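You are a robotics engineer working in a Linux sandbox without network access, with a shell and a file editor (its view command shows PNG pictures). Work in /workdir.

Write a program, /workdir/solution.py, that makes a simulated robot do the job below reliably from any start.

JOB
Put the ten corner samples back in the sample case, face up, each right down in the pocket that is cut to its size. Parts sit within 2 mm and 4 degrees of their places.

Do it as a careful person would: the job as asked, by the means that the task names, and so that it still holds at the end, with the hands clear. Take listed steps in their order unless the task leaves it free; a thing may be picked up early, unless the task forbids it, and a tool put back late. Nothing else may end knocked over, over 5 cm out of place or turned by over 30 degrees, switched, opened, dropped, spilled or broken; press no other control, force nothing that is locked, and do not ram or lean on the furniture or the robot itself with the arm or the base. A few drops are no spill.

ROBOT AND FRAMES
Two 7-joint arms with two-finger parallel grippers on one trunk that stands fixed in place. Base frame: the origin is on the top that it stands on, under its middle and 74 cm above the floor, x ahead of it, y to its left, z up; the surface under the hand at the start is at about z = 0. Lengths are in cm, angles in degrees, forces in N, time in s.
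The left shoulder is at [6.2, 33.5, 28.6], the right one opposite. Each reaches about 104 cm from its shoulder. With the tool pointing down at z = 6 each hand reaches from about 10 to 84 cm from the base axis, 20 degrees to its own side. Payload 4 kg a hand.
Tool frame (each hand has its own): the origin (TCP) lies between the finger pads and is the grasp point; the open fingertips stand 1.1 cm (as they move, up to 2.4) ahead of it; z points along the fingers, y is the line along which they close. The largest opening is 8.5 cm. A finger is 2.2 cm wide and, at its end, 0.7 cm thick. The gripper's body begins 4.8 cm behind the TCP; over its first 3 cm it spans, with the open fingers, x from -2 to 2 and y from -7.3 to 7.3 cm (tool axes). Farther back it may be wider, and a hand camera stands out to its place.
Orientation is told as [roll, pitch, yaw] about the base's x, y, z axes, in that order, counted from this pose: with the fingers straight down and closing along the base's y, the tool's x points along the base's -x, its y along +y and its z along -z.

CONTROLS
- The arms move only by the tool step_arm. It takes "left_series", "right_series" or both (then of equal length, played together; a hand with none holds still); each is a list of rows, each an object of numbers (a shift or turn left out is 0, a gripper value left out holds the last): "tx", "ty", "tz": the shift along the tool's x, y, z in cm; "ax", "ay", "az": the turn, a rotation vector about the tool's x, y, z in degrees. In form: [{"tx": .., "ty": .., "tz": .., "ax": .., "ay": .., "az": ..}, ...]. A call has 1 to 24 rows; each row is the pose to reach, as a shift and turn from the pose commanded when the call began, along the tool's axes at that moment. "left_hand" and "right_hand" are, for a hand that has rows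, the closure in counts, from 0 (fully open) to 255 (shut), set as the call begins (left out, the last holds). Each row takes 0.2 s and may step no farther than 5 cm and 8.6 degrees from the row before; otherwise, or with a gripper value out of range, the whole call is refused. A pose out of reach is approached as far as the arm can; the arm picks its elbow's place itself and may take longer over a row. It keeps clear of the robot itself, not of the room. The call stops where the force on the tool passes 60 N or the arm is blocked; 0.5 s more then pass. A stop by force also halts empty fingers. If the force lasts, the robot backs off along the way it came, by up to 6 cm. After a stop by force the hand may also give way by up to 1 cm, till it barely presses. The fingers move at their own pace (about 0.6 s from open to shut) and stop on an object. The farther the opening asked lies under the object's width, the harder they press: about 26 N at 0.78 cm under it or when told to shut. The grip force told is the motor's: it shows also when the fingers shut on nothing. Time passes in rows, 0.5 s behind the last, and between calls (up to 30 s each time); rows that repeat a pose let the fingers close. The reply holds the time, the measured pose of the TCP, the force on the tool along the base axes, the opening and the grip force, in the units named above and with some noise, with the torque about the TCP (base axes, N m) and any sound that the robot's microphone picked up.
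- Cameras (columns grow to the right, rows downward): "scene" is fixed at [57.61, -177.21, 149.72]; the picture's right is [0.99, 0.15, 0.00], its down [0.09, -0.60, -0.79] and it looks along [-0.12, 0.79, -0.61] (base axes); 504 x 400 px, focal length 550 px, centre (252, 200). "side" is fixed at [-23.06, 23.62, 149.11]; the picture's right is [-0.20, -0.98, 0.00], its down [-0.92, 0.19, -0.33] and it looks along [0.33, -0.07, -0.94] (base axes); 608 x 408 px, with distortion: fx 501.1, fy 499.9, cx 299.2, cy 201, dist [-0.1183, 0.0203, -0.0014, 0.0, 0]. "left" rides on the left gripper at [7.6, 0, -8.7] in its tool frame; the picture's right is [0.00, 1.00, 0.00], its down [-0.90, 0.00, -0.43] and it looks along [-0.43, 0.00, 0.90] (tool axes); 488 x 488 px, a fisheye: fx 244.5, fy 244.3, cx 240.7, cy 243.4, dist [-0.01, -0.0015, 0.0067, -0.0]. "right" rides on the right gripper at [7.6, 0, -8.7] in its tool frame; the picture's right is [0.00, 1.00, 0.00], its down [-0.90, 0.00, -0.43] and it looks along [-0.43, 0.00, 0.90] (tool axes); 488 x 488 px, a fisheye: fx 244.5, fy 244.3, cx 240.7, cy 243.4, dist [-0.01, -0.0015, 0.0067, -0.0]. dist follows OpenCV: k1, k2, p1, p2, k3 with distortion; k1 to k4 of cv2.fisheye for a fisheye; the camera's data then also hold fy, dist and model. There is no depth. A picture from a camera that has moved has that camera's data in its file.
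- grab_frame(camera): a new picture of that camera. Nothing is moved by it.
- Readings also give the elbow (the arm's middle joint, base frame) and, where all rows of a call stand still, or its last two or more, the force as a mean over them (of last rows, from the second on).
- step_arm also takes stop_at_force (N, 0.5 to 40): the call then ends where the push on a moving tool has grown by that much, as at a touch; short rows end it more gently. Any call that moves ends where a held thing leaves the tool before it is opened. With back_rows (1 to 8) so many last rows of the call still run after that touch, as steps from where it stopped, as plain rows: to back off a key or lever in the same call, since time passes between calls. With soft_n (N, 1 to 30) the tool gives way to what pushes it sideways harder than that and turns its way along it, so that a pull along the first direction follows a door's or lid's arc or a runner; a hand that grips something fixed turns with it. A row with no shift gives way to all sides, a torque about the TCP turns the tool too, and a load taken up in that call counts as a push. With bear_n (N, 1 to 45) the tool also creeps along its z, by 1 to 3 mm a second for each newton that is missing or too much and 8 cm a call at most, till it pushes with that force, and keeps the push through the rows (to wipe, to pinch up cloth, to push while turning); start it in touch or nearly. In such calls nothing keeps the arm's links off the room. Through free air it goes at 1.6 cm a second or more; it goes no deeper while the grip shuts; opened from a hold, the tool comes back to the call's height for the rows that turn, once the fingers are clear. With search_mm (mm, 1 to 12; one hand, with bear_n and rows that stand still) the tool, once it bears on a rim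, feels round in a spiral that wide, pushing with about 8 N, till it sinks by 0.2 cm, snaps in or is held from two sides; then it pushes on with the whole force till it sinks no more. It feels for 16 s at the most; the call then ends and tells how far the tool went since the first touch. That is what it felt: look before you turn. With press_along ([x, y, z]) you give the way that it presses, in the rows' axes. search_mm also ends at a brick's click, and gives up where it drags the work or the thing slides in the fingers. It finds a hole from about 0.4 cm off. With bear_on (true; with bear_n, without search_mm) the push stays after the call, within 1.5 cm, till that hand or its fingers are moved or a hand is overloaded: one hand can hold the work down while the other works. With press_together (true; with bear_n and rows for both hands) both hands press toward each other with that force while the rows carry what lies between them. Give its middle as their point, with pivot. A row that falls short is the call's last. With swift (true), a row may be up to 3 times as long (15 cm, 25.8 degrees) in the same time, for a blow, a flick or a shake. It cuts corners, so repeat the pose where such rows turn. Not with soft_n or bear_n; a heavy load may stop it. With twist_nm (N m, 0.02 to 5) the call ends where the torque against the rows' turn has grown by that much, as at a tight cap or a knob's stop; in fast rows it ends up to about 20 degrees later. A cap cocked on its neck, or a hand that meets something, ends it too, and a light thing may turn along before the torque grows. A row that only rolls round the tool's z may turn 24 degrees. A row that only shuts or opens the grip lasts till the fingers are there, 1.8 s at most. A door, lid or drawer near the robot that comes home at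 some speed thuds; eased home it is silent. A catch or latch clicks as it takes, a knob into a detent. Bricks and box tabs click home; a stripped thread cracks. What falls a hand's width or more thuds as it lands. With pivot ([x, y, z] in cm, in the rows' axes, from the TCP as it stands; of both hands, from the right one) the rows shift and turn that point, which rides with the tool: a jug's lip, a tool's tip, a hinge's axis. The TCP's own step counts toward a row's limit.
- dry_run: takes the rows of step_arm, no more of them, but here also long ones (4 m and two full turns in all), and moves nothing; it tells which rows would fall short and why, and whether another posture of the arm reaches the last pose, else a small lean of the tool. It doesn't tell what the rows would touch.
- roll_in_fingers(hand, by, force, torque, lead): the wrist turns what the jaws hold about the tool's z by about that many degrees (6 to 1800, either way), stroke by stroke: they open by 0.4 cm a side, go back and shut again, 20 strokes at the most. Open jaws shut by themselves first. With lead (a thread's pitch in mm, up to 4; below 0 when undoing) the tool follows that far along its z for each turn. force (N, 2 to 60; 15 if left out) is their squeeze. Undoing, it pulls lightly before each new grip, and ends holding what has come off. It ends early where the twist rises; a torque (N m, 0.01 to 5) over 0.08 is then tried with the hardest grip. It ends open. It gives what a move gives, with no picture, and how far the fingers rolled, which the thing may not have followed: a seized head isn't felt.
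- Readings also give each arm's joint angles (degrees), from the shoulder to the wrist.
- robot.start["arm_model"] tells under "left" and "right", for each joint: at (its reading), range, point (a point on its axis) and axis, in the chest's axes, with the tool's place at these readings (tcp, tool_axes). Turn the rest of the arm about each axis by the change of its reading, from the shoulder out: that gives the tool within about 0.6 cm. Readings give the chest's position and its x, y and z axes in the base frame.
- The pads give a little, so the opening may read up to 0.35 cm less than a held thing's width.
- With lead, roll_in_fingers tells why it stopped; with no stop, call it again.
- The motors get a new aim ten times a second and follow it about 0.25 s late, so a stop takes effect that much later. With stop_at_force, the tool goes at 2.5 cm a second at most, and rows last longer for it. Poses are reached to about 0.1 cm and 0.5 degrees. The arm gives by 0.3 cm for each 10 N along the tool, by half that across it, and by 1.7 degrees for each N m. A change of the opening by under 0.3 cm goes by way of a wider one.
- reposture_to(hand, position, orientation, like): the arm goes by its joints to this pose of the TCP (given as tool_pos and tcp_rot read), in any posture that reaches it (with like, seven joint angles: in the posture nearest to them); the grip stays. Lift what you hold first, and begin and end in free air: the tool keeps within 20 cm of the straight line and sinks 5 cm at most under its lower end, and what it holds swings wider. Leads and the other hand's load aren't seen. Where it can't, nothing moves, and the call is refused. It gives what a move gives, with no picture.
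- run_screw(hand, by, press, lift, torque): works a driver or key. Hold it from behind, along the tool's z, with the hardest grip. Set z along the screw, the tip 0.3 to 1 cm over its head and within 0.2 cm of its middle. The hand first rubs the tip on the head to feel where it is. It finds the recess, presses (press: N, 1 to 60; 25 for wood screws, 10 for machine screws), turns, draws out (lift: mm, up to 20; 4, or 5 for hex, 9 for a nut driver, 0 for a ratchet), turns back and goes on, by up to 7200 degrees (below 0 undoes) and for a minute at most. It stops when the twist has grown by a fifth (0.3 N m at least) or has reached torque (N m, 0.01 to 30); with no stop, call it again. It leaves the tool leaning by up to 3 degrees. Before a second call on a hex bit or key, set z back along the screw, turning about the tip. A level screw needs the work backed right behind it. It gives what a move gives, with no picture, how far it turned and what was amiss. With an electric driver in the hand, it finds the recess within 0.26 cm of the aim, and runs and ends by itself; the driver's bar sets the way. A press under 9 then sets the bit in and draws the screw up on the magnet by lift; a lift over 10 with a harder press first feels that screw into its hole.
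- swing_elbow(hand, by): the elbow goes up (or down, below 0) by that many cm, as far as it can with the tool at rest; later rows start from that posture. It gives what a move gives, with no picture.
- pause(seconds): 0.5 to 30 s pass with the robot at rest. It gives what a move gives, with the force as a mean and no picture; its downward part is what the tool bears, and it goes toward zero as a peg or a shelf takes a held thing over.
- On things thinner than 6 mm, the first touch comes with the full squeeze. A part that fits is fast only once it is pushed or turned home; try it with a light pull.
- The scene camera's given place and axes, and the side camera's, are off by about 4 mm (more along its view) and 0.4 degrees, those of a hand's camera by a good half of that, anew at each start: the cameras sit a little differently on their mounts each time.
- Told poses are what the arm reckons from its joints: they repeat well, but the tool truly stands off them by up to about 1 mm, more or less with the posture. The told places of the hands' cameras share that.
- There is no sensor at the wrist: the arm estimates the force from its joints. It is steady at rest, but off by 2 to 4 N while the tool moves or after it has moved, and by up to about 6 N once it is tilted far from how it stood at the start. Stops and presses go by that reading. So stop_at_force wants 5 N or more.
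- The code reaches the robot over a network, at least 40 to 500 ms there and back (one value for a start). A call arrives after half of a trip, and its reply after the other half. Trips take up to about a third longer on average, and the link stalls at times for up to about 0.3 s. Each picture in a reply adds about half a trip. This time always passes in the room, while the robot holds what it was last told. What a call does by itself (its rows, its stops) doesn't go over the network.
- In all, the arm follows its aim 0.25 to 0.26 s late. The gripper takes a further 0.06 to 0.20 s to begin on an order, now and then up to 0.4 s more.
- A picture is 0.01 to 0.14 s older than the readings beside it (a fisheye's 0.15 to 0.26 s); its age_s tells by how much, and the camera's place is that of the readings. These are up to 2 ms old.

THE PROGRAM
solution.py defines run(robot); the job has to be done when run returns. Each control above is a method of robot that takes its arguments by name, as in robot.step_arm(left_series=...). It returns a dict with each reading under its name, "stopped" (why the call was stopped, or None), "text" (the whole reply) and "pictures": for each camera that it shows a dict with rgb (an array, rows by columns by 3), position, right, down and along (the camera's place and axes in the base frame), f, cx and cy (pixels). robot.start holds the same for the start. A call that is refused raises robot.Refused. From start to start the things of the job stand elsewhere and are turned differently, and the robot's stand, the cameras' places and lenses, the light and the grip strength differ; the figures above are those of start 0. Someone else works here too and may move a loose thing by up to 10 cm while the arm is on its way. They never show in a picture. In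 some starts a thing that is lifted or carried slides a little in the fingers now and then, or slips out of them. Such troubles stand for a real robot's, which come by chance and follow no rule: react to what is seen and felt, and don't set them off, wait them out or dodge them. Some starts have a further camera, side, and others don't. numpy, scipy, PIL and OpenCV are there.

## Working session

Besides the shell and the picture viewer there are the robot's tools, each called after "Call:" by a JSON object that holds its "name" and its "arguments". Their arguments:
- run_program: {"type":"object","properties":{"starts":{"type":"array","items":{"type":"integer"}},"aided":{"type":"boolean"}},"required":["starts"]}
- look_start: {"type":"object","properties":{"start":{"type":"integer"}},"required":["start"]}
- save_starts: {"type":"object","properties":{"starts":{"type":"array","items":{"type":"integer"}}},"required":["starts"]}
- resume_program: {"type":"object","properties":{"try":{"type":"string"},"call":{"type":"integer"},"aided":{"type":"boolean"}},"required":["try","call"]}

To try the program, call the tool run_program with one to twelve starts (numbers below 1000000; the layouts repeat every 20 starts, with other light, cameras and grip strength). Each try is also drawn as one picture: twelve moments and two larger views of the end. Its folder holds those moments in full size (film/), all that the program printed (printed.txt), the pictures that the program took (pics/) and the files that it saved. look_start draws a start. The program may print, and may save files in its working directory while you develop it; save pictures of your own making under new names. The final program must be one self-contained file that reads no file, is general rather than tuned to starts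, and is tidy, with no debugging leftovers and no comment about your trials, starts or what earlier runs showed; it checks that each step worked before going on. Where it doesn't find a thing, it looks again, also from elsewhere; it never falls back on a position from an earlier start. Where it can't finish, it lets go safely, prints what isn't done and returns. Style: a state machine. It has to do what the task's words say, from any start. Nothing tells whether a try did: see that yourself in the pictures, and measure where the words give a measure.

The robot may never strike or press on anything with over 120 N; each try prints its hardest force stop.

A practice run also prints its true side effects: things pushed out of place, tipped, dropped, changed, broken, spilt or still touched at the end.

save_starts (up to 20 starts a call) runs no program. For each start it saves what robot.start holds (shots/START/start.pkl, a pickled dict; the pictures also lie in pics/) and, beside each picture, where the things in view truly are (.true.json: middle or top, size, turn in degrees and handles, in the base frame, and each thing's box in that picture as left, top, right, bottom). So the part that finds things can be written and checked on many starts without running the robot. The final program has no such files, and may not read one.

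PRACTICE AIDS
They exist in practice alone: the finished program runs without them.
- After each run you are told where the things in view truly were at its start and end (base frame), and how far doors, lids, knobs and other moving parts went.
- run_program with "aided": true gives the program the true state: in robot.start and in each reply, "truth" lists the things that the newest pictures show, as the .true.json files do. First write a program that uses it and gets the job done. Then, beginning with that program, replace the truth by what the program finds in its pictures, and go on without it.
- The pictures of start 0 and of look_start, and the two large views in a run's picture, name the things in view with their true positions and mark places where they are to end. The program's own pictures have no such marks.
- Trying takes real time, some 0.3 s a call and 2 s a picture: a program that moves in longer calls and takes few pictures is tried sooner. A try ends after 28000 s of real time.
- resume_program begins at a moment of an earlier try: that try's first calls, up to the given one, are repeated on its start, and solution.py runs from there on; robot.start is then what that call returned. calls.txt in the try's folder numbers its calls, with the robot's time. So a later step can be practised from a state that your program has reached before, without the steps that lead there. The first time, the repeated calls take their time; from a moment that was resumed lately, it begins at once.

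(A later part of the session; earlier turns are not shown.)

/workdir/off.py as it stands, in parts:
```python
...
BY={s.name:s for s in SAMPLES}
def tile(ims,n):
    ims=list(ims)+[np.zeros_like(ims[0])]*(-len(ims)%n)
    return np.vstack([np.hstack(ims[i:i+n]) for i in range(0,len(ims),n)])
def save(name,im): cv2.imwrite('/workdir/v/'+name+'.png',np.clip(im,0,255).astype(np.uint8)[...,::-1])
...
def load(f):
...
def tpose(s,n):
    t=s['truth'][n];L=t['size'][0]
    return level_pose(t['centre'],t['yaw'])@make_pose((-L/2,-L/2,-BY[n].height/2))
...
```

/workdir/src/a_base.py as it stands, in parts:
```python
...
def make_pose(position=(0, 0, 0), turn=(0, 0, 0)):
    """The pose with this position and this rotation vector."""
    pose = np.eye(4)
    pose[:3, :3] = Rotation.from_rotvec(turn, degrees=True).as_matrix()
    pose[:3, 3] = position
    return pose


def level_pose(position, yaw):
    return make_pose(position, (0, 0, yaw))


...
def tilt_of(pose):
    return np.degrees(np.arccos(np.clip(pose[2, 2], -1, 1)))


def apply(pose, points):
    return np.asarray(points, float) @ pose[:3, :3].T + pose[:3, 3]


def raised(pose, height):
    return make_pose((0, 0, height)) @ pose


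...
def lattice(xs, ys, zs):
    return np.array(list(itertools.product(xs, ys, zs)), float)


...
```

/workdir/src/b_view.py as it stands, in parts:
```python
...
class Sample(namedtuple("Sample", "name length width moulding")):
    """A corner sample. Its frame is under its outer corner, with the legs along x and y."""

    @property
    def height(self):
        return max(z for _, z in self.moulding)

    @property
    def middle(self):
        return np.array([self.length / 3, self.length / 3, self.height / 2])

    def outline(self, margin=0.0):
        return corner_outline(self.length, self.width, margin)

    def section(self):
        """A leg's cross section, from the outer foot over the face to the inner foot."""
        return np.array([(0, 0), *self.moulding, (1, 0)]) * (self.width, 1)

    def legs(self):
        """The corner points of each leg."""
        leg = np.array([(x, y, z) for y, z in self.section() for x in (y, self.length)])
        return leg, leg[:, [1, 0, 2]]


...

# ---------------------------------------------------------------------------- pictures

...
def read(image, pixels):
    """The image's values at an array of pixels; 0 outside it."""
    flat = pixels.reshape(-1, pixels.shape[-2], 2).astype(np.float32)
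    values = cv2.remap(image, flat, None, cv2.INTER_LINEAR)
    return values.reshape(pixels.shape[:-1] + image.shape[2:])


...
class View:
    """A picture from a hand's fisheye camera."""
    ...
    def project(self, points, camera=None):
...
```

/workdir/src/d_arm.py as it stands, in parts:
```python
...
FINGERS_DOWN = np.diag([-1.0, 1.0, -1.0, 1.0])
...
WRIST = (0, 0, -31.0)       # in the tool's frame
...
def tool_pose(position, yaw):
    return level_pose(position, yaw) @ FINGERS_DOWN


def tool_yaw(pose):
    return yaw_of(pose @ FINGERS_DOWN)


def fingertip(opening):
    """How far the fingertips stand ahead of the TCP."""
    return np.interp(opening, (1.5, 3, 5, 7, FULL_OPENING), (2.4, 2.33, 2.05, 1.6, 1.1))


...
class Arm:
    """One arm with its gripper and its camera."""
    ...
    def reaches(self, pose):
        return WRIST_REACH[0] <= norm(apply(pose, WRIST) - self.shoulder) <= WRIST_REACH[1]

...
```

View /workdir/v/a.png

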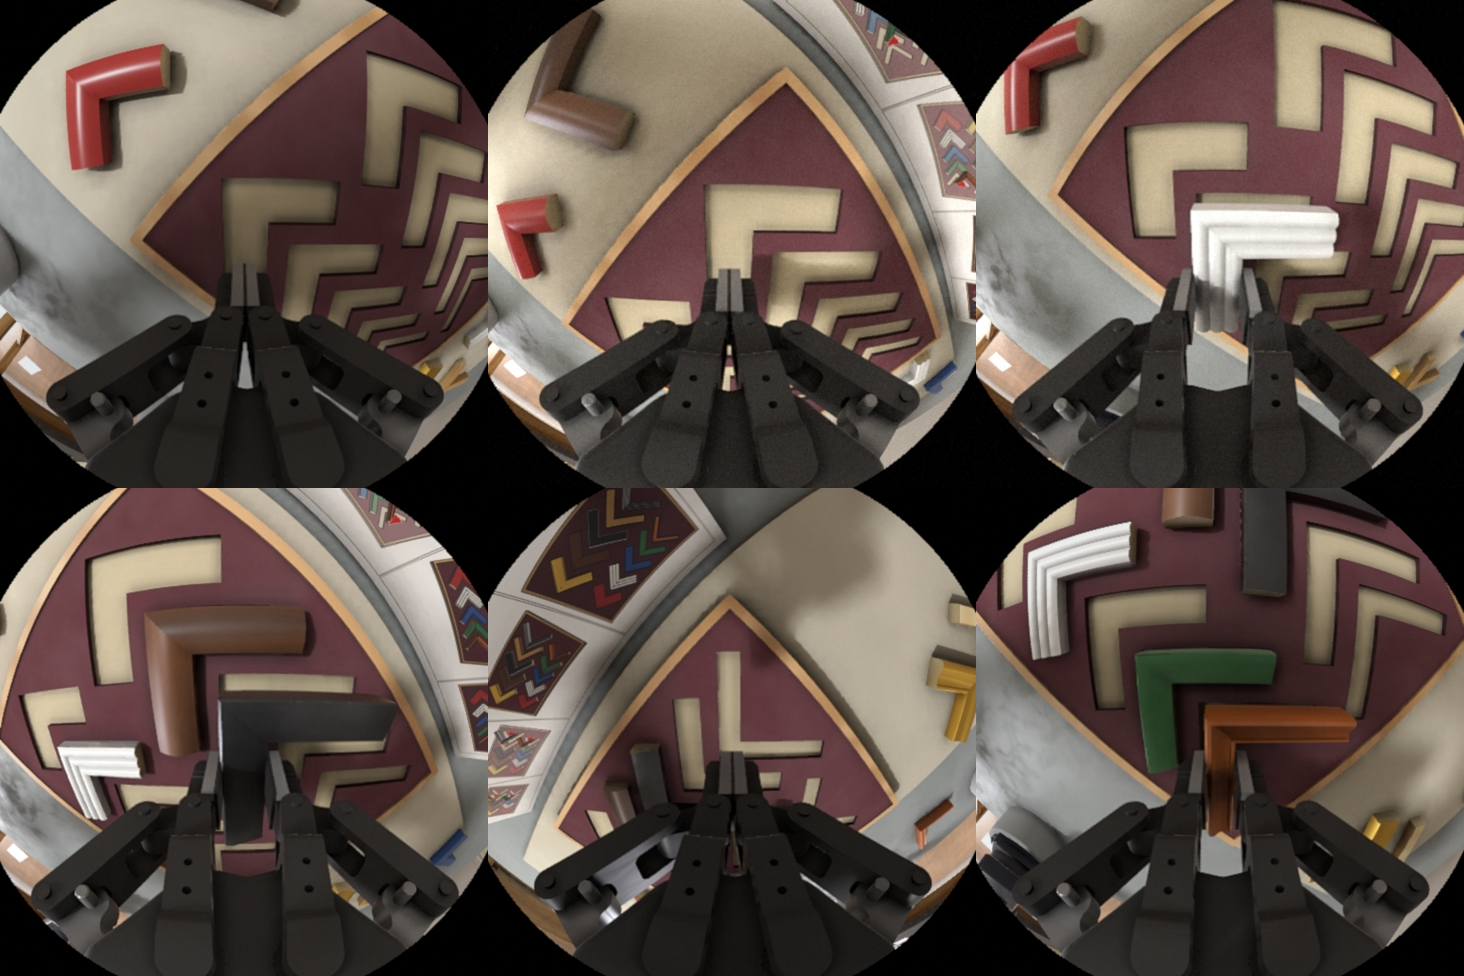

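```bash
cd /workdir && df -h . | tail -1; python - <<'EOF'
import pickle,json,glob
for i in range(20):
    s=pickle.load(open(f'shots/{i}/start.pkl','rb'))
    T={}
    for f in glob.glob(f'shots/{i}/**/*.true.json',recursive=True):
        j=json.load(open(f)); j=j if isinstance(j,list) else j.get('things',j)
        for t in j: T[t['name']]=t
    c=T['sample case']['centre'];l=T['sample case leaflet']
    print(i,s['left_tool_pos'],s['right_tool_pos'],s['left_joint angles'][6],s['right_joint angles'][6],c[:2],T['sample case']['yaw'],[round(a-b,1) for a,b in zip(l['centre'][:2],c)],l['yaw'],len(T))
EOF
ls shots/0 shots/0/*
```

```text
/dev/vda        252G  1.9G   80G   3% /
0 [41.88, 46.8, 33.35] [37.6, 1.76, 33.23] -142.7 132.8 [37.5, 2.0] -90.0 [27.6, 0.6] -91.0 13
1 [48.29, 24.8, 31.07] [44.31, -12.26, 24.96] 155.2 136.8 [37.5, -8.0] -90.0 [27.0, 0.0] -90.0 13
2 [51.73, 29.78, 28.63] [52.16, -25.12, 28.44] 143.9 148.6 [37.5, -8.0] -90.0 [27.7, -4.9] -90.0 13
3 [45.34, 29.99, 31.91] [37.44, -3.51, 28.12] 161.7 134.5 [37.5, -3.0] -90.0 [27.5, 3.1] -90.0 13
4 [48.81, 23.88, 27.79] [43.79, -14.06, 28.53] 134.9 140.1 [37.5, -8.0] -90.0 [27.0, 0.0] -90.0 13
5 [38.63, 25.08, 32.38] [44.6, -11.21, 30.56] 128.1 139.6 [37.5, -8.0] -90.0 [27.0, 0.0] -90.0 13
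6 [39.27, 23.89, 35.25] [45.65, -5.77, 25.02] 149.9 137.2 [37.5, -3.0] -90.0 [27.0, 0.0] -90.0 13
7 [40.16, 22.27, 31.98] [49.89, -21.73, 27.75] 143.6 142.8 [37.5, -8.0] -90.0 [27.0, 0.0] -90.0 13
8 [49.87, 37.06, 32.36] [44.85, -10.18, 28.5] -153.1 137.6 [37.5, -3.0] -90.0 [27.0, 0.0] -90.0 13
9 [42.92, 16.47, 30.41] [41.79, -19.22, 35.08] 143.9 147.3 [37.5, -13.0] -90.0 [27.4, -1.0] -90.0 13
10 [42.43, 17.62, 33.46] [44.05, -13.1, 29.53] 146.7 139.8 [37.5, -8.0] -90.0 [27.0, 0.0] -90.0 13
11 [42.74, 17.02, 34.97] [52.95, -25.65, 26.76] 149.2 141.1 [37.5, -8.0] -90.0 [27.0, 0.0] -90.0 13
12 [48.36, 24.85, 32.64] [36.11, -10.54, 35.42] 153.4 140.0 [37.5, -8.0] -90.0 [27.0, 0.0] -90.0 13
13 [40.24, 22.3, 35.54] [48.37, -24.79, 25.64] 127.7 138.8 [37.5, -8.0] -90.0 [27.0, 0.0] -90.0 13
14 [47.07, 27.29, 31.25] [44.93, -9.85, 30.41] 155.9 138.6 [37.5, -8.0] -90.0 [27.0, 0.0] -90.0 13
15 [45.16, 8.27, 28.0] [46.26, -28.55, 34.19] 137.5 143.2 [37.5, -18.0] -90.0 [27.0, 0.0] -90.0 13
16 [44.04, 13.1, 29.02] [47.62, -26.25, 29.14] 142.7 135.6 [37.5, -18.0] -90.0 [27.0, 0.0] -90.0 13
17 [41.55, 19.75, 26.72] [41.32, -20.25, 33.66] 148.5 143.0 [37.5, -13.0] -90.0 [27.0, 0.0] -90.0 13
18 [42.39, 17.78, 35.53] [49.77, -21.98, 30.07] 150.5 140.3 [37.5, -13.0] -90.0 [27.0, 0.0] -90.0 13
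19 [36.86, 7.59, 31.99] [49.67, -40.19, 33.11] 136.3 -145.4 [32.5, -18.0] -90.0 [27.7, -0.1] -90.0 13
shots/0/start.pkl

shots/0:
pics
start.pkl

shots/0/pics:
000_left.json
000_left.png
000_left.true.json
000_right.json
000_right.png
000_right.true.json
000_scene.json
000_scene.png
000_scene.true.json
000_side.json
000_side.png
000_side.true.json
```

```bash
cd /workdir && ls runs/004_start0/film; python - <<'EOF'
import cv2,glob
for f in sorted(glob.glob('runs/004_start0/film/*')): print(f,cv2.imread(f).shape)
EOF
```

```text
00_0s.png
01_27s.png
02_46s.png
03_75s.png
04_99s.png
05_131s.png
06_158s.png
07_214s.png
08_266s.png
09_334s.png
10_398s.png
11_480s.png
runs/004_start0/film/00_0s.png (400, 640, 3)
runs/004_start0/film/01_27s.png (400, 640, 3)
runs/004_start0/film/02_46s.png (400, 640, 3)
runs/004_start0/film/03_75s.png (400, 640, 3)
runs/004_start0/film/04_99s.png (400, 640, 3)
runs/004_start0/film/05_131s.png (400, 640, 3)
runs/004_start0/film/06_158s.png (400, 640, 3)
runs/004_start0/film/07_214s.png (400, 640, 3)
runs/004_start0/film/08_266s.png (400, 640, 3)
runs/004_start0/film/09_334s.png (400, 640, 3)
runs/004_start0/film/10_398s.png (400, 640, 3)
runs/004_start0/film/11_480s.png (400, 640, 3)
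```

```bash
cd /workdir && python - <<'EOF'
import cv2,glob,numpy as np
F=sorted(glob.glob('runs/004_start0/film/*'))
I=[cv2.imread(F[i]) for i in (1,4,8,10)]
cv2.imwrite('v/a.png',np.vstack([np.hstack(I[:2]),np.hstack(I[2:])]))
EOF
```

```text
(no output)
```

View /workdir/v/a.png

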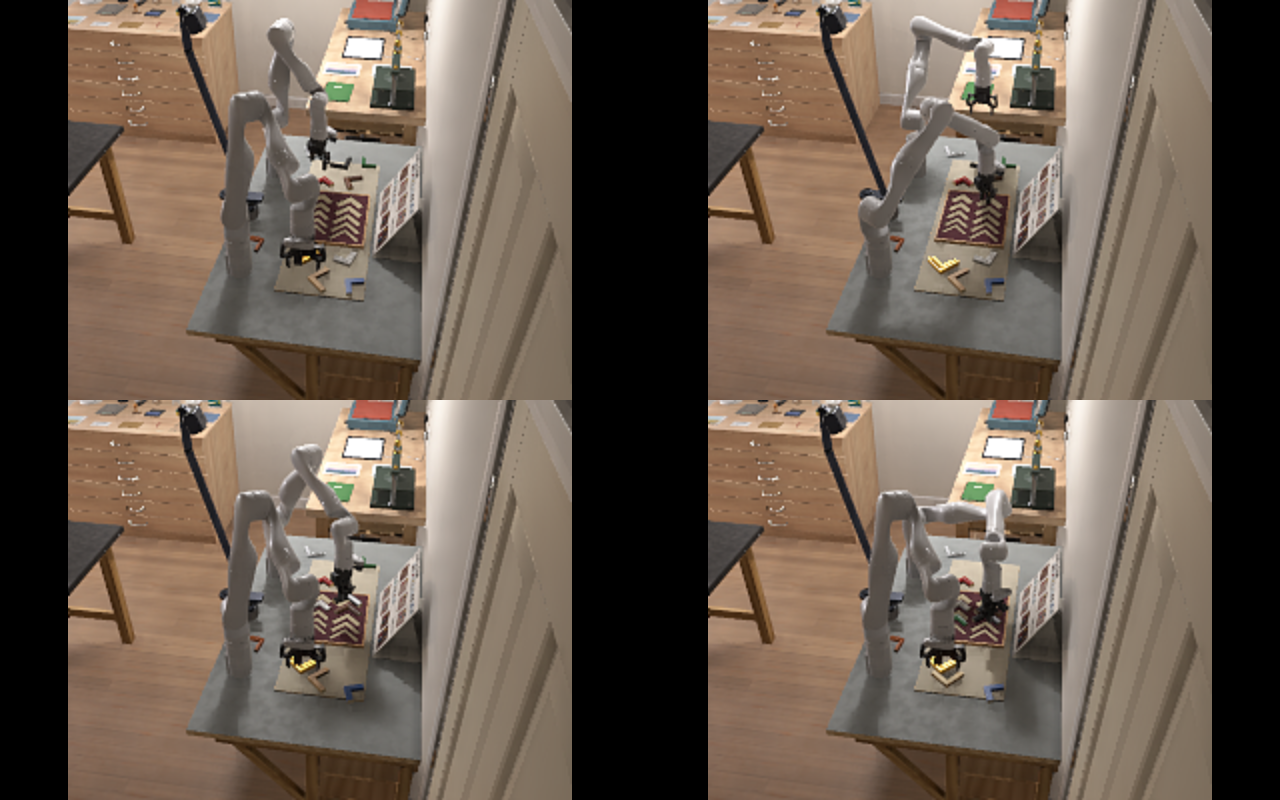

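```bash
cd /workdir && cat > src/e_plan.py <<'EOF'
# ---------------------------------------------------------------------------- room for the hand

TIP_HEIGHT = 0.7     # of the fingertips over a held sample's foot, so that they clear the pocket's rim
CARRY_HEIGHT = 5.2   # of a held sample's foot: just over the samples in the case
TRAVEL_HEIGHT = 7.8  # of the TCP, at the least

Box = namedtuple("Box", "pose low high")
Grip = namedtuple("Grip", "cost tool opening")  # with the tool's pose in the sample's frame


def sample_boxes(sample, pose):
    return [Box(pose, (0, 0, 0), (*size, sample.height))
            for size in ((sample.length, sample.width), (sample.width, sample.length))]


def furniture_boxes(board, case, arms):
    table = Box(np.eye(4), (-200, -200, -50), (200, 200, 0))
    camera_post = Box(np.eye(4), (-15, -5, 0), (2.5, 5, 18))
    leaflet = Box(board @ make_pose((17.3, 0, 0), (0, 26.8, 0)), (0, -25, 0), (15, 25, 29.7))
    return [table, camera_post, leaflet,
            Box(board, np.negative((*BOARD_HALF, 1)), (*BOARD_HALF, BOARD_TOP)),
            Box(case, np.negative((*CASE_HALF, 1)), (*CASE_HALF, POCKET_RIM)),
            *(Box(make_pose(arm.shoulder), (-5, -5, -30), (5, 5, 5)) for arm in arms)]


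def hand_points(opening):
    """Points on the fingers, and with a margin around the gripper, its camera and the wrist."""
    half, tip = opening / 2, fingertip(opening)
    finger = np.r_[lattice((-1.1, 0, 1.1), half + np.array([0, 0.75]), tip - np.arange(0, 3.6, 0.7)),
                   lattice((-2, 2), half + np.array([0.5, 2]), [tip - 3.8])]
    return np.r_[finger, finger * (1, -1, 1),
                 lattice((-3, 0, 3), (-8, -4, 0, 4, 8), (-4.5, -9)),
                 lattice((6, 11), (-3.5, 0, 3.5), (-7.5, -14)),
                 lattice((-5, 0, 5), (-5, 0, 5), (-14, -20, -26, -32))]


def clearance(points, boxes):
    """The least distance from these points to these boxes; below 0 if one is inside."""
    least = np.inf
    for pose, low, high in boxes:
        local = apply(inv(pose), points)
        beyond = np.maximum(low - local, local - high)
        least = min(least, (norm(np.maximum(beyond, 0), axis=1) + np.minimum(beyond.max(1), 0)).min())
    return least


def all_grips(sample):
    """The ways to grip across a leg. Best is upright, near the corner, with the camera facing it."""
    for leg, facing, along, lean, spare in itertools.product(
            (0, 1), (0, 180), (1.9, 2.7, 3.5), range(-36, 37, 6), (2.5, 1.6, 0.9)):
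        place = (sample.width + along, sample.width / 2)[::1 - 2 * leg]
        height = TIP_HEIGHT + 1.1 * abs(np.sin(np.radians(lean)))
        tool = (tool_pose((*place, height), 90 * leg + facing) @ make_pose(turn=(0, lean, 0))
                @ make_pose((0, 0, -fingertip(sample.width))))
        yield Grip(facing / 180 + 0.4 * along + 0.05 * abs(lean) - 0.3 * spare, tool, sample.width + spare)


def ranked_grips(arm, sample, pose, seat, boxes):
    """The grips with which this arm has room to take the sample and can seat it, the best first."""
    grips = []
    for grip in all_grips(sample):
        stops = [pose @ raised(grip.tool, 4), pose @ grip.tool, seat @ grip.tool]
        twist = max(abs(arm.twist(stop)) for stop in stops)
        if twist > 155 or not all(arm.reaches(stop) for stop in stops):
            continue
        room = clearance(apply(pose @ grip.tool, hand_points(grip.opening)), boxes + sample_boxes(sample, pose))
        if room > 0:
            grips.append(grip._replace(cost=grip.cost + 5 * max(0, 0.5 - room) + 0.03 * max(0, twist - 125)))
    return sorted(grips, key=lambda grip: grip.cost)


EOF
cat > t7.py <<'EOF'
exec(open('off.py').read())
import json
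class R: pass
for i in range(20):
    r=R();r.start=pickle.load(open(f'shots/{i}/start.pkl','rb'));A=[Arm(r,s) for s in('left','right')]
    T={}
    for f in glob.glob(f'shots/{i}/**/*.true.json',recursive=True):
        j=json.load(open(f)); j=j if isinstance(j,list) else j.get('things',j)
        for t in j: T[t['name'].replace(' corner sample','')]=t
    case=level_pose((*T['sample case']['centre'][:2],0),0)
    P={s:tpose(dict(truth=T),s.name) for s in SAMPLES};out=[];t0=time.time()
    for s in SAMPLES:
        p=P.pop(s);a=min(A,key=lambda a:norm(a.shoulder-p[:3,3]))
        B=furniture_boxes(case,case,A)+[b for o in P for b in sample_boxes(o,P[o])]
        G=ranked_grips(a,s,p,case@SEATS[s],B)
        if not G: out.append(s.name+' NONE');continue
        g=G[0];out.append('%s %s%d l%d c%.1f'%(s.name[:3],a.side[0],round(tool_yaw(g.tool)),round(tilt_of(g.tool@FINGERS_DOWN)),g.cost))
    print(i,' | '.join(out))
print(time.time()-t0)
EOF
python t7.py
```

```text
0 red l0 l12 c0.6 | gil r90 l6 c0.3 | whi r0 l0 c0.0 | wal l0 l0 c0.0 | blu r0 l0 c0.0 | bla l0 l0 c0.0 | gre l180 l0 c1.0 | oak r90 l0 c0.3 | che r90 l18 c1.5 | sil l180 l6 c1.4
1 red l0 l0 c0.0 | gil r90 l0 c0.0 | whi r0 l0 c0.0 | wal l0 l0 c0.0 | blu r90 l0 c0.0 | bla l0 l0 c0.0 | gre l0 l30 c1.5 | oak r90 l0 c0.0 | che r90 l18 c1.2 | sil l0 l24 c1.9
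2 red l0 l0 c0.0 | gil r0 l0 c0.3 | whi r90 l0 c0.0 | wal l0 l0 c0.0 | blu r90 l0 c0.0 | bla l0 l0 c0.7 | gre l-90 l36 c3.4 | oak r90 l0 c0.0 | che r0 l0 c0.2 | sil l0 l12 c1.3
3 red l0 l6 c0.3 | gil r90 l12 c0.6 | whi r90 l0 c0.0 | wal l0 l0 c0.0 | blu r0 l0 c0.0 | bla l0 l0 c0.4 | gre l0 l0 c0.0 | oak r90 l0 c0.0 | che r90 l18 c1.2 | sil l-90 l12 c1.6
4 red l0 l0 c0.0 | gil r0 l0 c0.3 | whi r90 l0 c0.0 | wal l0 l0 c0.0 | blu r90 l0 c0.3 | bla l0 l0 c0.0 | gre l0 l0 c0.0 | oak r90 l0 c0.0 | che r90 l12 c1.3 | sil l180 l12 c2.0
5 red l0 l0 c0.3 | gil r0 l0 c0.3 | whi r90 l0 c0.0 | wal l0 l0 c0.0 | blu r90 l0 c0.0 | bla l0 l0 c0.7 | gre l0 l0 c0.0 | oak r90 l0 c0.0 | che r0 l0 c0.0 | sil l0 l12 c0.6
6 red l0 l6 c0.3 | gil r90 l12 c0.6 | whi r0 l0 c0.0 | wal l0 l0 c0.0 | blu r90 l0 c0.0 | bla l0 l0 c0.4 | gre l0 l0 c0.0 | oak r90 l0 c0.0 | che r90 l18 c1.8 | sil l-90 l12 c1.6
7 red l0 l0 c0.0 | gil r0 l0 c0.3 | whi r0 l0 c0.0 | wal l-90 l0 c1.0 | blu r0 l0 c0.0 | bla l0 l0 c0.7 | gre l0 l0 c0.6 | oak r90 l0 c0.0 | che r0 l0 c0.2 | silver NONE
8 red l-90 l12 c1.6 | gil r90 l12 c0.6 | whi r90 l0 c0.0 | wal l0 l0 c0.0 | blu r90 l0 c0.1 | bla l0 l0 c0.4 | gre l0 l0 c0.0 | oak r90 l0 c0.0 | che r0 l12 c0.6 | sil l-90 l18 c1.9
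9 red l0 l0 c0.0 | gil r0 l0 c0.0 | whi r0 l0 c0.0 | wal l0 l0 c0.0 | blu r90 l0 c0.0 | bla l0 l0 c0.0 | gre l-90 l0 c1.1 | oak r0 l0 c0.0 | che r0 l0 c0.0 | sil l0 l18 c0.9
10 red l0 l0 c0.0 | gil r0 l0 c0.3 | whi r90 l0 c0.0 | wal l0 l0 c0.0 | blu r90 l0 c0.0 | bla l0 l0 c0.7 | gre l-90 l0 c1.4 | oak r0 l0 c0.0 | che r90 l30 c1.8 | sil l0 l18 c0.9
11 red l0 l0 c0.0 | gil r0 l0 c0.3 | whi r90 l0 c0.0 | wal l0 l0 c0.0 | blu r0 l0 c0.0 | bla l0 l0 c0.7 | gre l-90 l0 c1.6 | oak r90 l0 c0.0 | che r90 l6 c0.3 | sil l0 l12 c0.6
12 red l0 l0 c0.0 | gil r0 l0 c0.3 | whi r0 l0 c0.0 | wal l0 l0 c0.0 | blu r0 l0 c0.0 | bla l0 l0 c0.7 | gre l0 l0 c0.0 | oak r0 l0 c0.0 | che r90 l0 c0.0 | sil l-90 l6 c2.0
13 red l0 l0 c0.4 | gil r0 l0 c0.3 | whi r90 l0 c0.0 | wal l0 l0 c0.0 | blu r0 l0 c0.0 | bla l0 l0 c0.8 | gre l0 l0 c0.6 | oak r90 l0 c0.0 | che r0 l12 c0.6 | sil l180 l12 c1.9
14 red l0 l18 c1.0 | gil r0 l0 c0.3 | whi r0 l0 c0.0 | wal l0 l0 c0.0 | blu r0 l0 c0.0 | bla l180 l0 c1.0 | gre l0 l0 c0.0 | oak r0 l0 c0.0 | che r0 l0 c0.0 | sil l0 l30 c1.8
15 red l0 l0 c0.0 | gil r0 l0 c0.0 | whi r90 l0 c0.0 | wal l0 l0 c0.0 | blu r90 l0 c0.0 | bla l180 l0 c1.0 | gre l180 l0 c1.0 | oak r0 l0 c0.0 | cherry NONE | silver NONE
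16 red l0 l0 c0.0 | gil r0 l0 c0.0 | whi r0 l0 c0.0 | wal l0 l0 c0.0 | blu r90 l0 c0.0 | bla l0 l0 c0.3 | gre l0 l0 c0.0 | oak r0 l0 c0.0 | che r0 l30 c1.8 | silver NONE
17 red l0 l0 c0.2 | gil r0 l0 c0.0 | whi r90 l0 c0.0 | wal l0 l0 c0.0 | blu r90 l0 c0.0 | bla l180 l0 c1.0 | gre l-90 l0 c1.0 | oak r90 l0 c0.0 | che r90 l0 c0.0 | sil l0 l12 c1.8
18 red l0 l0 c0.0 | gil r0 l0 c0.0 | whi r90 l0 c0.0 | wal l0 l0 c0.0 | blu r90 l0 c0.0 | bla l180 l0 c1.0 | gre l0 l0 c0.0 | oak r90 l0 c0.0 | che r90 l0 c0.0 | sil l0 l18 c0.9
19 red l0 l0 c0.0 | gil r0 l6 c0.3 | whi r0 l0 c0.0 | wal l0 l0 c0.0 | blu r90 l0 c0.0 | bla l0 l0 c0.0 | gre l0 l0 c0.0 | oak r0 l0 c0.0 | che r90 l6 c0.4 | sil l0 l12 c0.6
1.7001230716705322
```

```bash
cd /workdir && cat > t8.py <<'EOF'
exec(open('off.py').read())
import json
class R: pass
for i,n in ((7,'silver'),(15,'silver'),(16,'silver'),(15,'cherry'),(1,'green'),(2,'green')):
    r=R();r.start=pickle.load(open(f'shots/{i}/start.pkl','rb'));A=[Arm(r,s) for s in('left','right')]
    T={}
    for f in glob.glob(f'shots/{i}/**/*.true.json',recursive=True):
        j=json.load(open(f)); j=j if isinstance(j,list) else j.get('things',j)
        for t in j: T[t['name'].replace(' corner sample','')]=t
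    case=level_pose((*T['sample case']['centre'][:2],0),0)
    s=BY[n];p=tpose(dict(truth=T),n);print(i,n,T[n]['centre'],T[n]['yaw'],T[n]['tilt'],'seat',(case@SEATS[s])[:2,3],T['sample case leaflet']['centre'])
    B=furniture_boxes(case,case,A)
    for a in A:
      for g in all_grips(s):
        if g.opening<s.width+2 or max(apply(g.tool,(0,0,2.37))[:2])>s.width+2.1: continue
        if a.reaches(p@g.tool) and round(tilt_of(g.tool@FINGERS_DOWN))%12==0 and (n=='green' and a is A[0] or n!='green' and (a is A[n=='cherry'] or tilt_of(g.tool@FINGERS_DOWN)<1)):
            q=case@SEATS[s]@g.tool
            print('  ',a.side,round(tool_yaw(g.tool)),round(tilt_of(g.tool@FINGERS_DOWN)),'tw',round(a.twist(p@g.tool)),round(a.twist(q)),'reach',norm(apply(q,WRIST)-a.shoulder).round(),'room',clearance(apply(p@g.tool,hand_points(g.opening)),B).round(1))
EOF
python t8.py
```

```text
7 silver [18.1, 28.3, 1.6] -114.0 10 seat [ 43.11 -15.27] [64.5, -8.0, 13.3]
   left 90 24 tw 171 -174 reach 78.0 room 0.7
   left 90 36 tw 172 -174 reach 84.0 room 0.7
   left -90 36 tw -8 6 reach 84.0 room 0.7
   left -90 24 tw -9 6 reach 78.0 room 0.7
   right 0 0 tw -16 22 reach 39.0 room -3.1
   right 180 0 tw 164 -158 reach 39.0 room -3.1
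   right 90 0 tw 77 114 reach 42.0 room -3.7
   right -90 0 tw -103 -66 reach 42.0 room 0.7
15 silver [18.6, 17.9, 1.4] -89.0 8 seat [ 43.11 -25.27] [64.5, -18.0, 13.3]
   left 0 24 tw 163 115 reach 76.0 room 1.4
   left 0 36 tw 166 119 reach 78.0 room 1.4
   left 180 36 tw -14 -61 reach 78.0 room 1.4
   left 180 24 tw -17 -65 reach 76.0 room 1.4
   left 90 24 tw -155 -169 reach 86.0 room 1.4
   left 90 36 tw -159 -170 reach 92.0 room 1.4
   left -90 36 tw 21 10 reach 92.0 room 1.4
   left -90 24 tw 25 11 reach 86.0 room 1.4
   right 0 0 tw 11 37 reach 36.0 room 0.3
   right 180 0 tw -169 -143 reach 36.0 room 1.4
   right 90 0 tw 103 128 reach 40.0 room 1.4
   right -90 0 tw -77 -52 reach 40.0 room 1.4
16 silver [20.1, 22.8, 1.4] -127.0 7 seat [ 43.11 -25.27] [64.5, -18.0, 13.3]
   left 90 24 tw 173 -169 reach 86.0 room 0.5
   left 90 36 tw 174 -170 reach 92.0 room 0.5
   left -90 36 tw -6 10 reach 92.0 room 0.5
   left -90 24 tw -7 11 reach 86.0 room 0.5
   right 0 0 tw -26 37 reach 36.0 room -0.1
   right 180 0 tw 154 -143 reach 36.0 room -0.1
   right 90 0 tw 68 128 reach 40.0 room -0.3
   right -90 0 tw -112 -52 reach 40.0 room 0.5
15 cherry [10.8, -49.7, 1.1] -57.0 0 seat [ 30.71 -24.13] [64.5, -18.0, 13.3]
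   right 0 24 tw -165 60 reach 15.0 room 0.9
   right 0 36 tw -167 86 reach 12.0 room 0.9
   right 180 36 tw 13 -94 reach 12.0 room 0.9
   right 180 24 tw 15 -120 reach 15.0 room 0.9
   right 90 36 tw -29 77 reach 24.0 room 0.9
   right -90 36 tw 151 -103 reach 24.0 room 0.9
1 green [60.3, 21.8, 1.1] 165.0 0 seat [30.71 -9.54] [64.5, -8.0, 13.3]
   left 0 24 tw -5 93 reach 49.0 room -2.2
   left 0 12 tw -5 101 reach 50.0 room -1.7
   left 0 0 tw -6 109 reach 52.0 room -1.1
   left 0 12 tw -7 116 reach 54.0 room -0.7
   left 0 24 tw -8 122 reach 57.0 room 0.3
   left 0 36 tw -9 127 reach 60.0 room 0.9
   left 180 36 tw 171 -53 reach 60.0 room 0.9
   left 180 24 tw 172 -58 reach 57.0 room 0.3
   left 180 12 tw 173 -64 reach 54.0 room -0.7
   left 180 0 tw 174 -71 reach 52.0 room -1.1
   left 180 12 tw 175 -79 reach 50.0 room -1.7
   left 180 24 tw 175 -87 reach 49.0 room -2.2
   left 90 36 tw 69 -157 reach 34.0 room 0.9
   left 90 24 tw 74 -160 reach 40.0 room 1.0
   left 90 12 tw 80 -163 reach 47.0 room 0.5
   left 90 0 tw 87 -165 reach 53.0 room -2.1
   left 90 12 tw 94 -167 reach 60.0 room -3.1
   left 90 24 tw 100 -168 reach 66.0 room -5.1
   left 90 36 tw 106 -169 reach 72.0 room -6.8
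   left -90 36 tw -74 11 reach 72.0 room -6.8
   left -90 24 tw -80 12 reach 66.0 room -5.1
   left -90 12 tw -86 13 reach 60.0 room -4.2
   left -90 0 tw -93 15 reach 53.0 room -2.9
   left -90 12 tw -100 17 reach 47.0 room -2.4
   left -90 24 tw -106 20 reach 40.0 room -2.2
   left -90 36 tw -111 23 reach 34.0 room 0.2
2 green [58.4, 18.6, 1.6] -133.0 8 seat [30.71 -9.54] [65.2, -12.9, 13.3]
   left 0 36 tw 45 86 reach 49.0 room -0.8
   left 0 24 tw 50 93 reach 49.0 room -2.0
   left 0 12 tw 55 101 reach 50.0 room -1.7
   left 0 0 tw 61 109 reach 52.0 room -2.0
   left 0 12 tw 68 116 reach 54.0 room -2.0
   left 0 24 tw 76 122 reach 57.0 room -2.1
   left 0 36 tw 83 127 reach 60.0 room -1.5
   left 180 36 tw -97 -53 reach 60.0 room -1.5
   left 180 24 tw -104 -58 reach 57.0 room -2.1
   left 180 12 tw -112 -64 reach 54.0 room -2.0
   left 180 0 tw -119 -71 reach 52.0 room -2.0
   left 180 12 tw -125 -79 reach 50.0 room -1.7
   left 180 24 tw -130 -87 reach 49.0 room -2.0
   left 180 36 tw -135 -94 reach 49.0 room -0.8
   left 90 36 tw 136 -157 reach 34.0 room 0.9
   left 90 24 tw 141 -160 reach 40.0 room 0.5
   left 90 12 tw 146 -163 reach 47.0 room -0.2
   left 90 0 tw 150 -165 reach 53.0 room -0.8
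   left 90 12 tw 153 -167 reach 60.0 room -2.1
   left 90 24 tw 156 -168 reach 66.0 room -4.8
   left -90 24 tw -24 12 reach 66.0 room -6.8
   left -90 12 tw -27 13 reach 60.0 room -7.1
   left -90 0 tw -30 15 reach 53.0 room -4.9
   left -90 12 tw -34 17 reach 47.0 room -2.4
   left -90 24 tw -39 20 reach 40.0 room -0.6
   left -90 36 tw -44 23 reach 34.0 room 0.9
```

```bash
cd /workdir && cat > t9.py <<'EOF'
exec(open('off.py').read())
import json
class R: pass
ims=[]
for i in (0,2,3,9,15,19):
    r=R();r.start=pickle.load(open(f'shots/{i}/start.pkl','rb'));A=[Arm(r,s) for s in('left','right')]
    T={}
    for f in glob.glob(f'shots/{i}/**/*.true.json',recursive=True):
        j=json.load(open(f)); j=j if isinstance(j,list) else j.get('things',j)
        for t in j: T[t['name'].replace(' corner sample','')]=t
    case=level_pose((*T['sample case']['centre'][:2],0),0)
    F=case@make_pose((17.3,0,0),(0,26.8,0))
    Y,Z=np.meshgrid(np.arange(32,-32,-.2),np.arange(33,-4,-.2))
    for a in A:
        v=View(r.start['pictures'][a.side],a,case)
        ims.append(read(v.rgb,v.project(apply(F,np.stack([0*Y,Y,Z],-1)))))
save('a',tile(ims,4))
EOF
python t9.py
```

```text
(no output)
```

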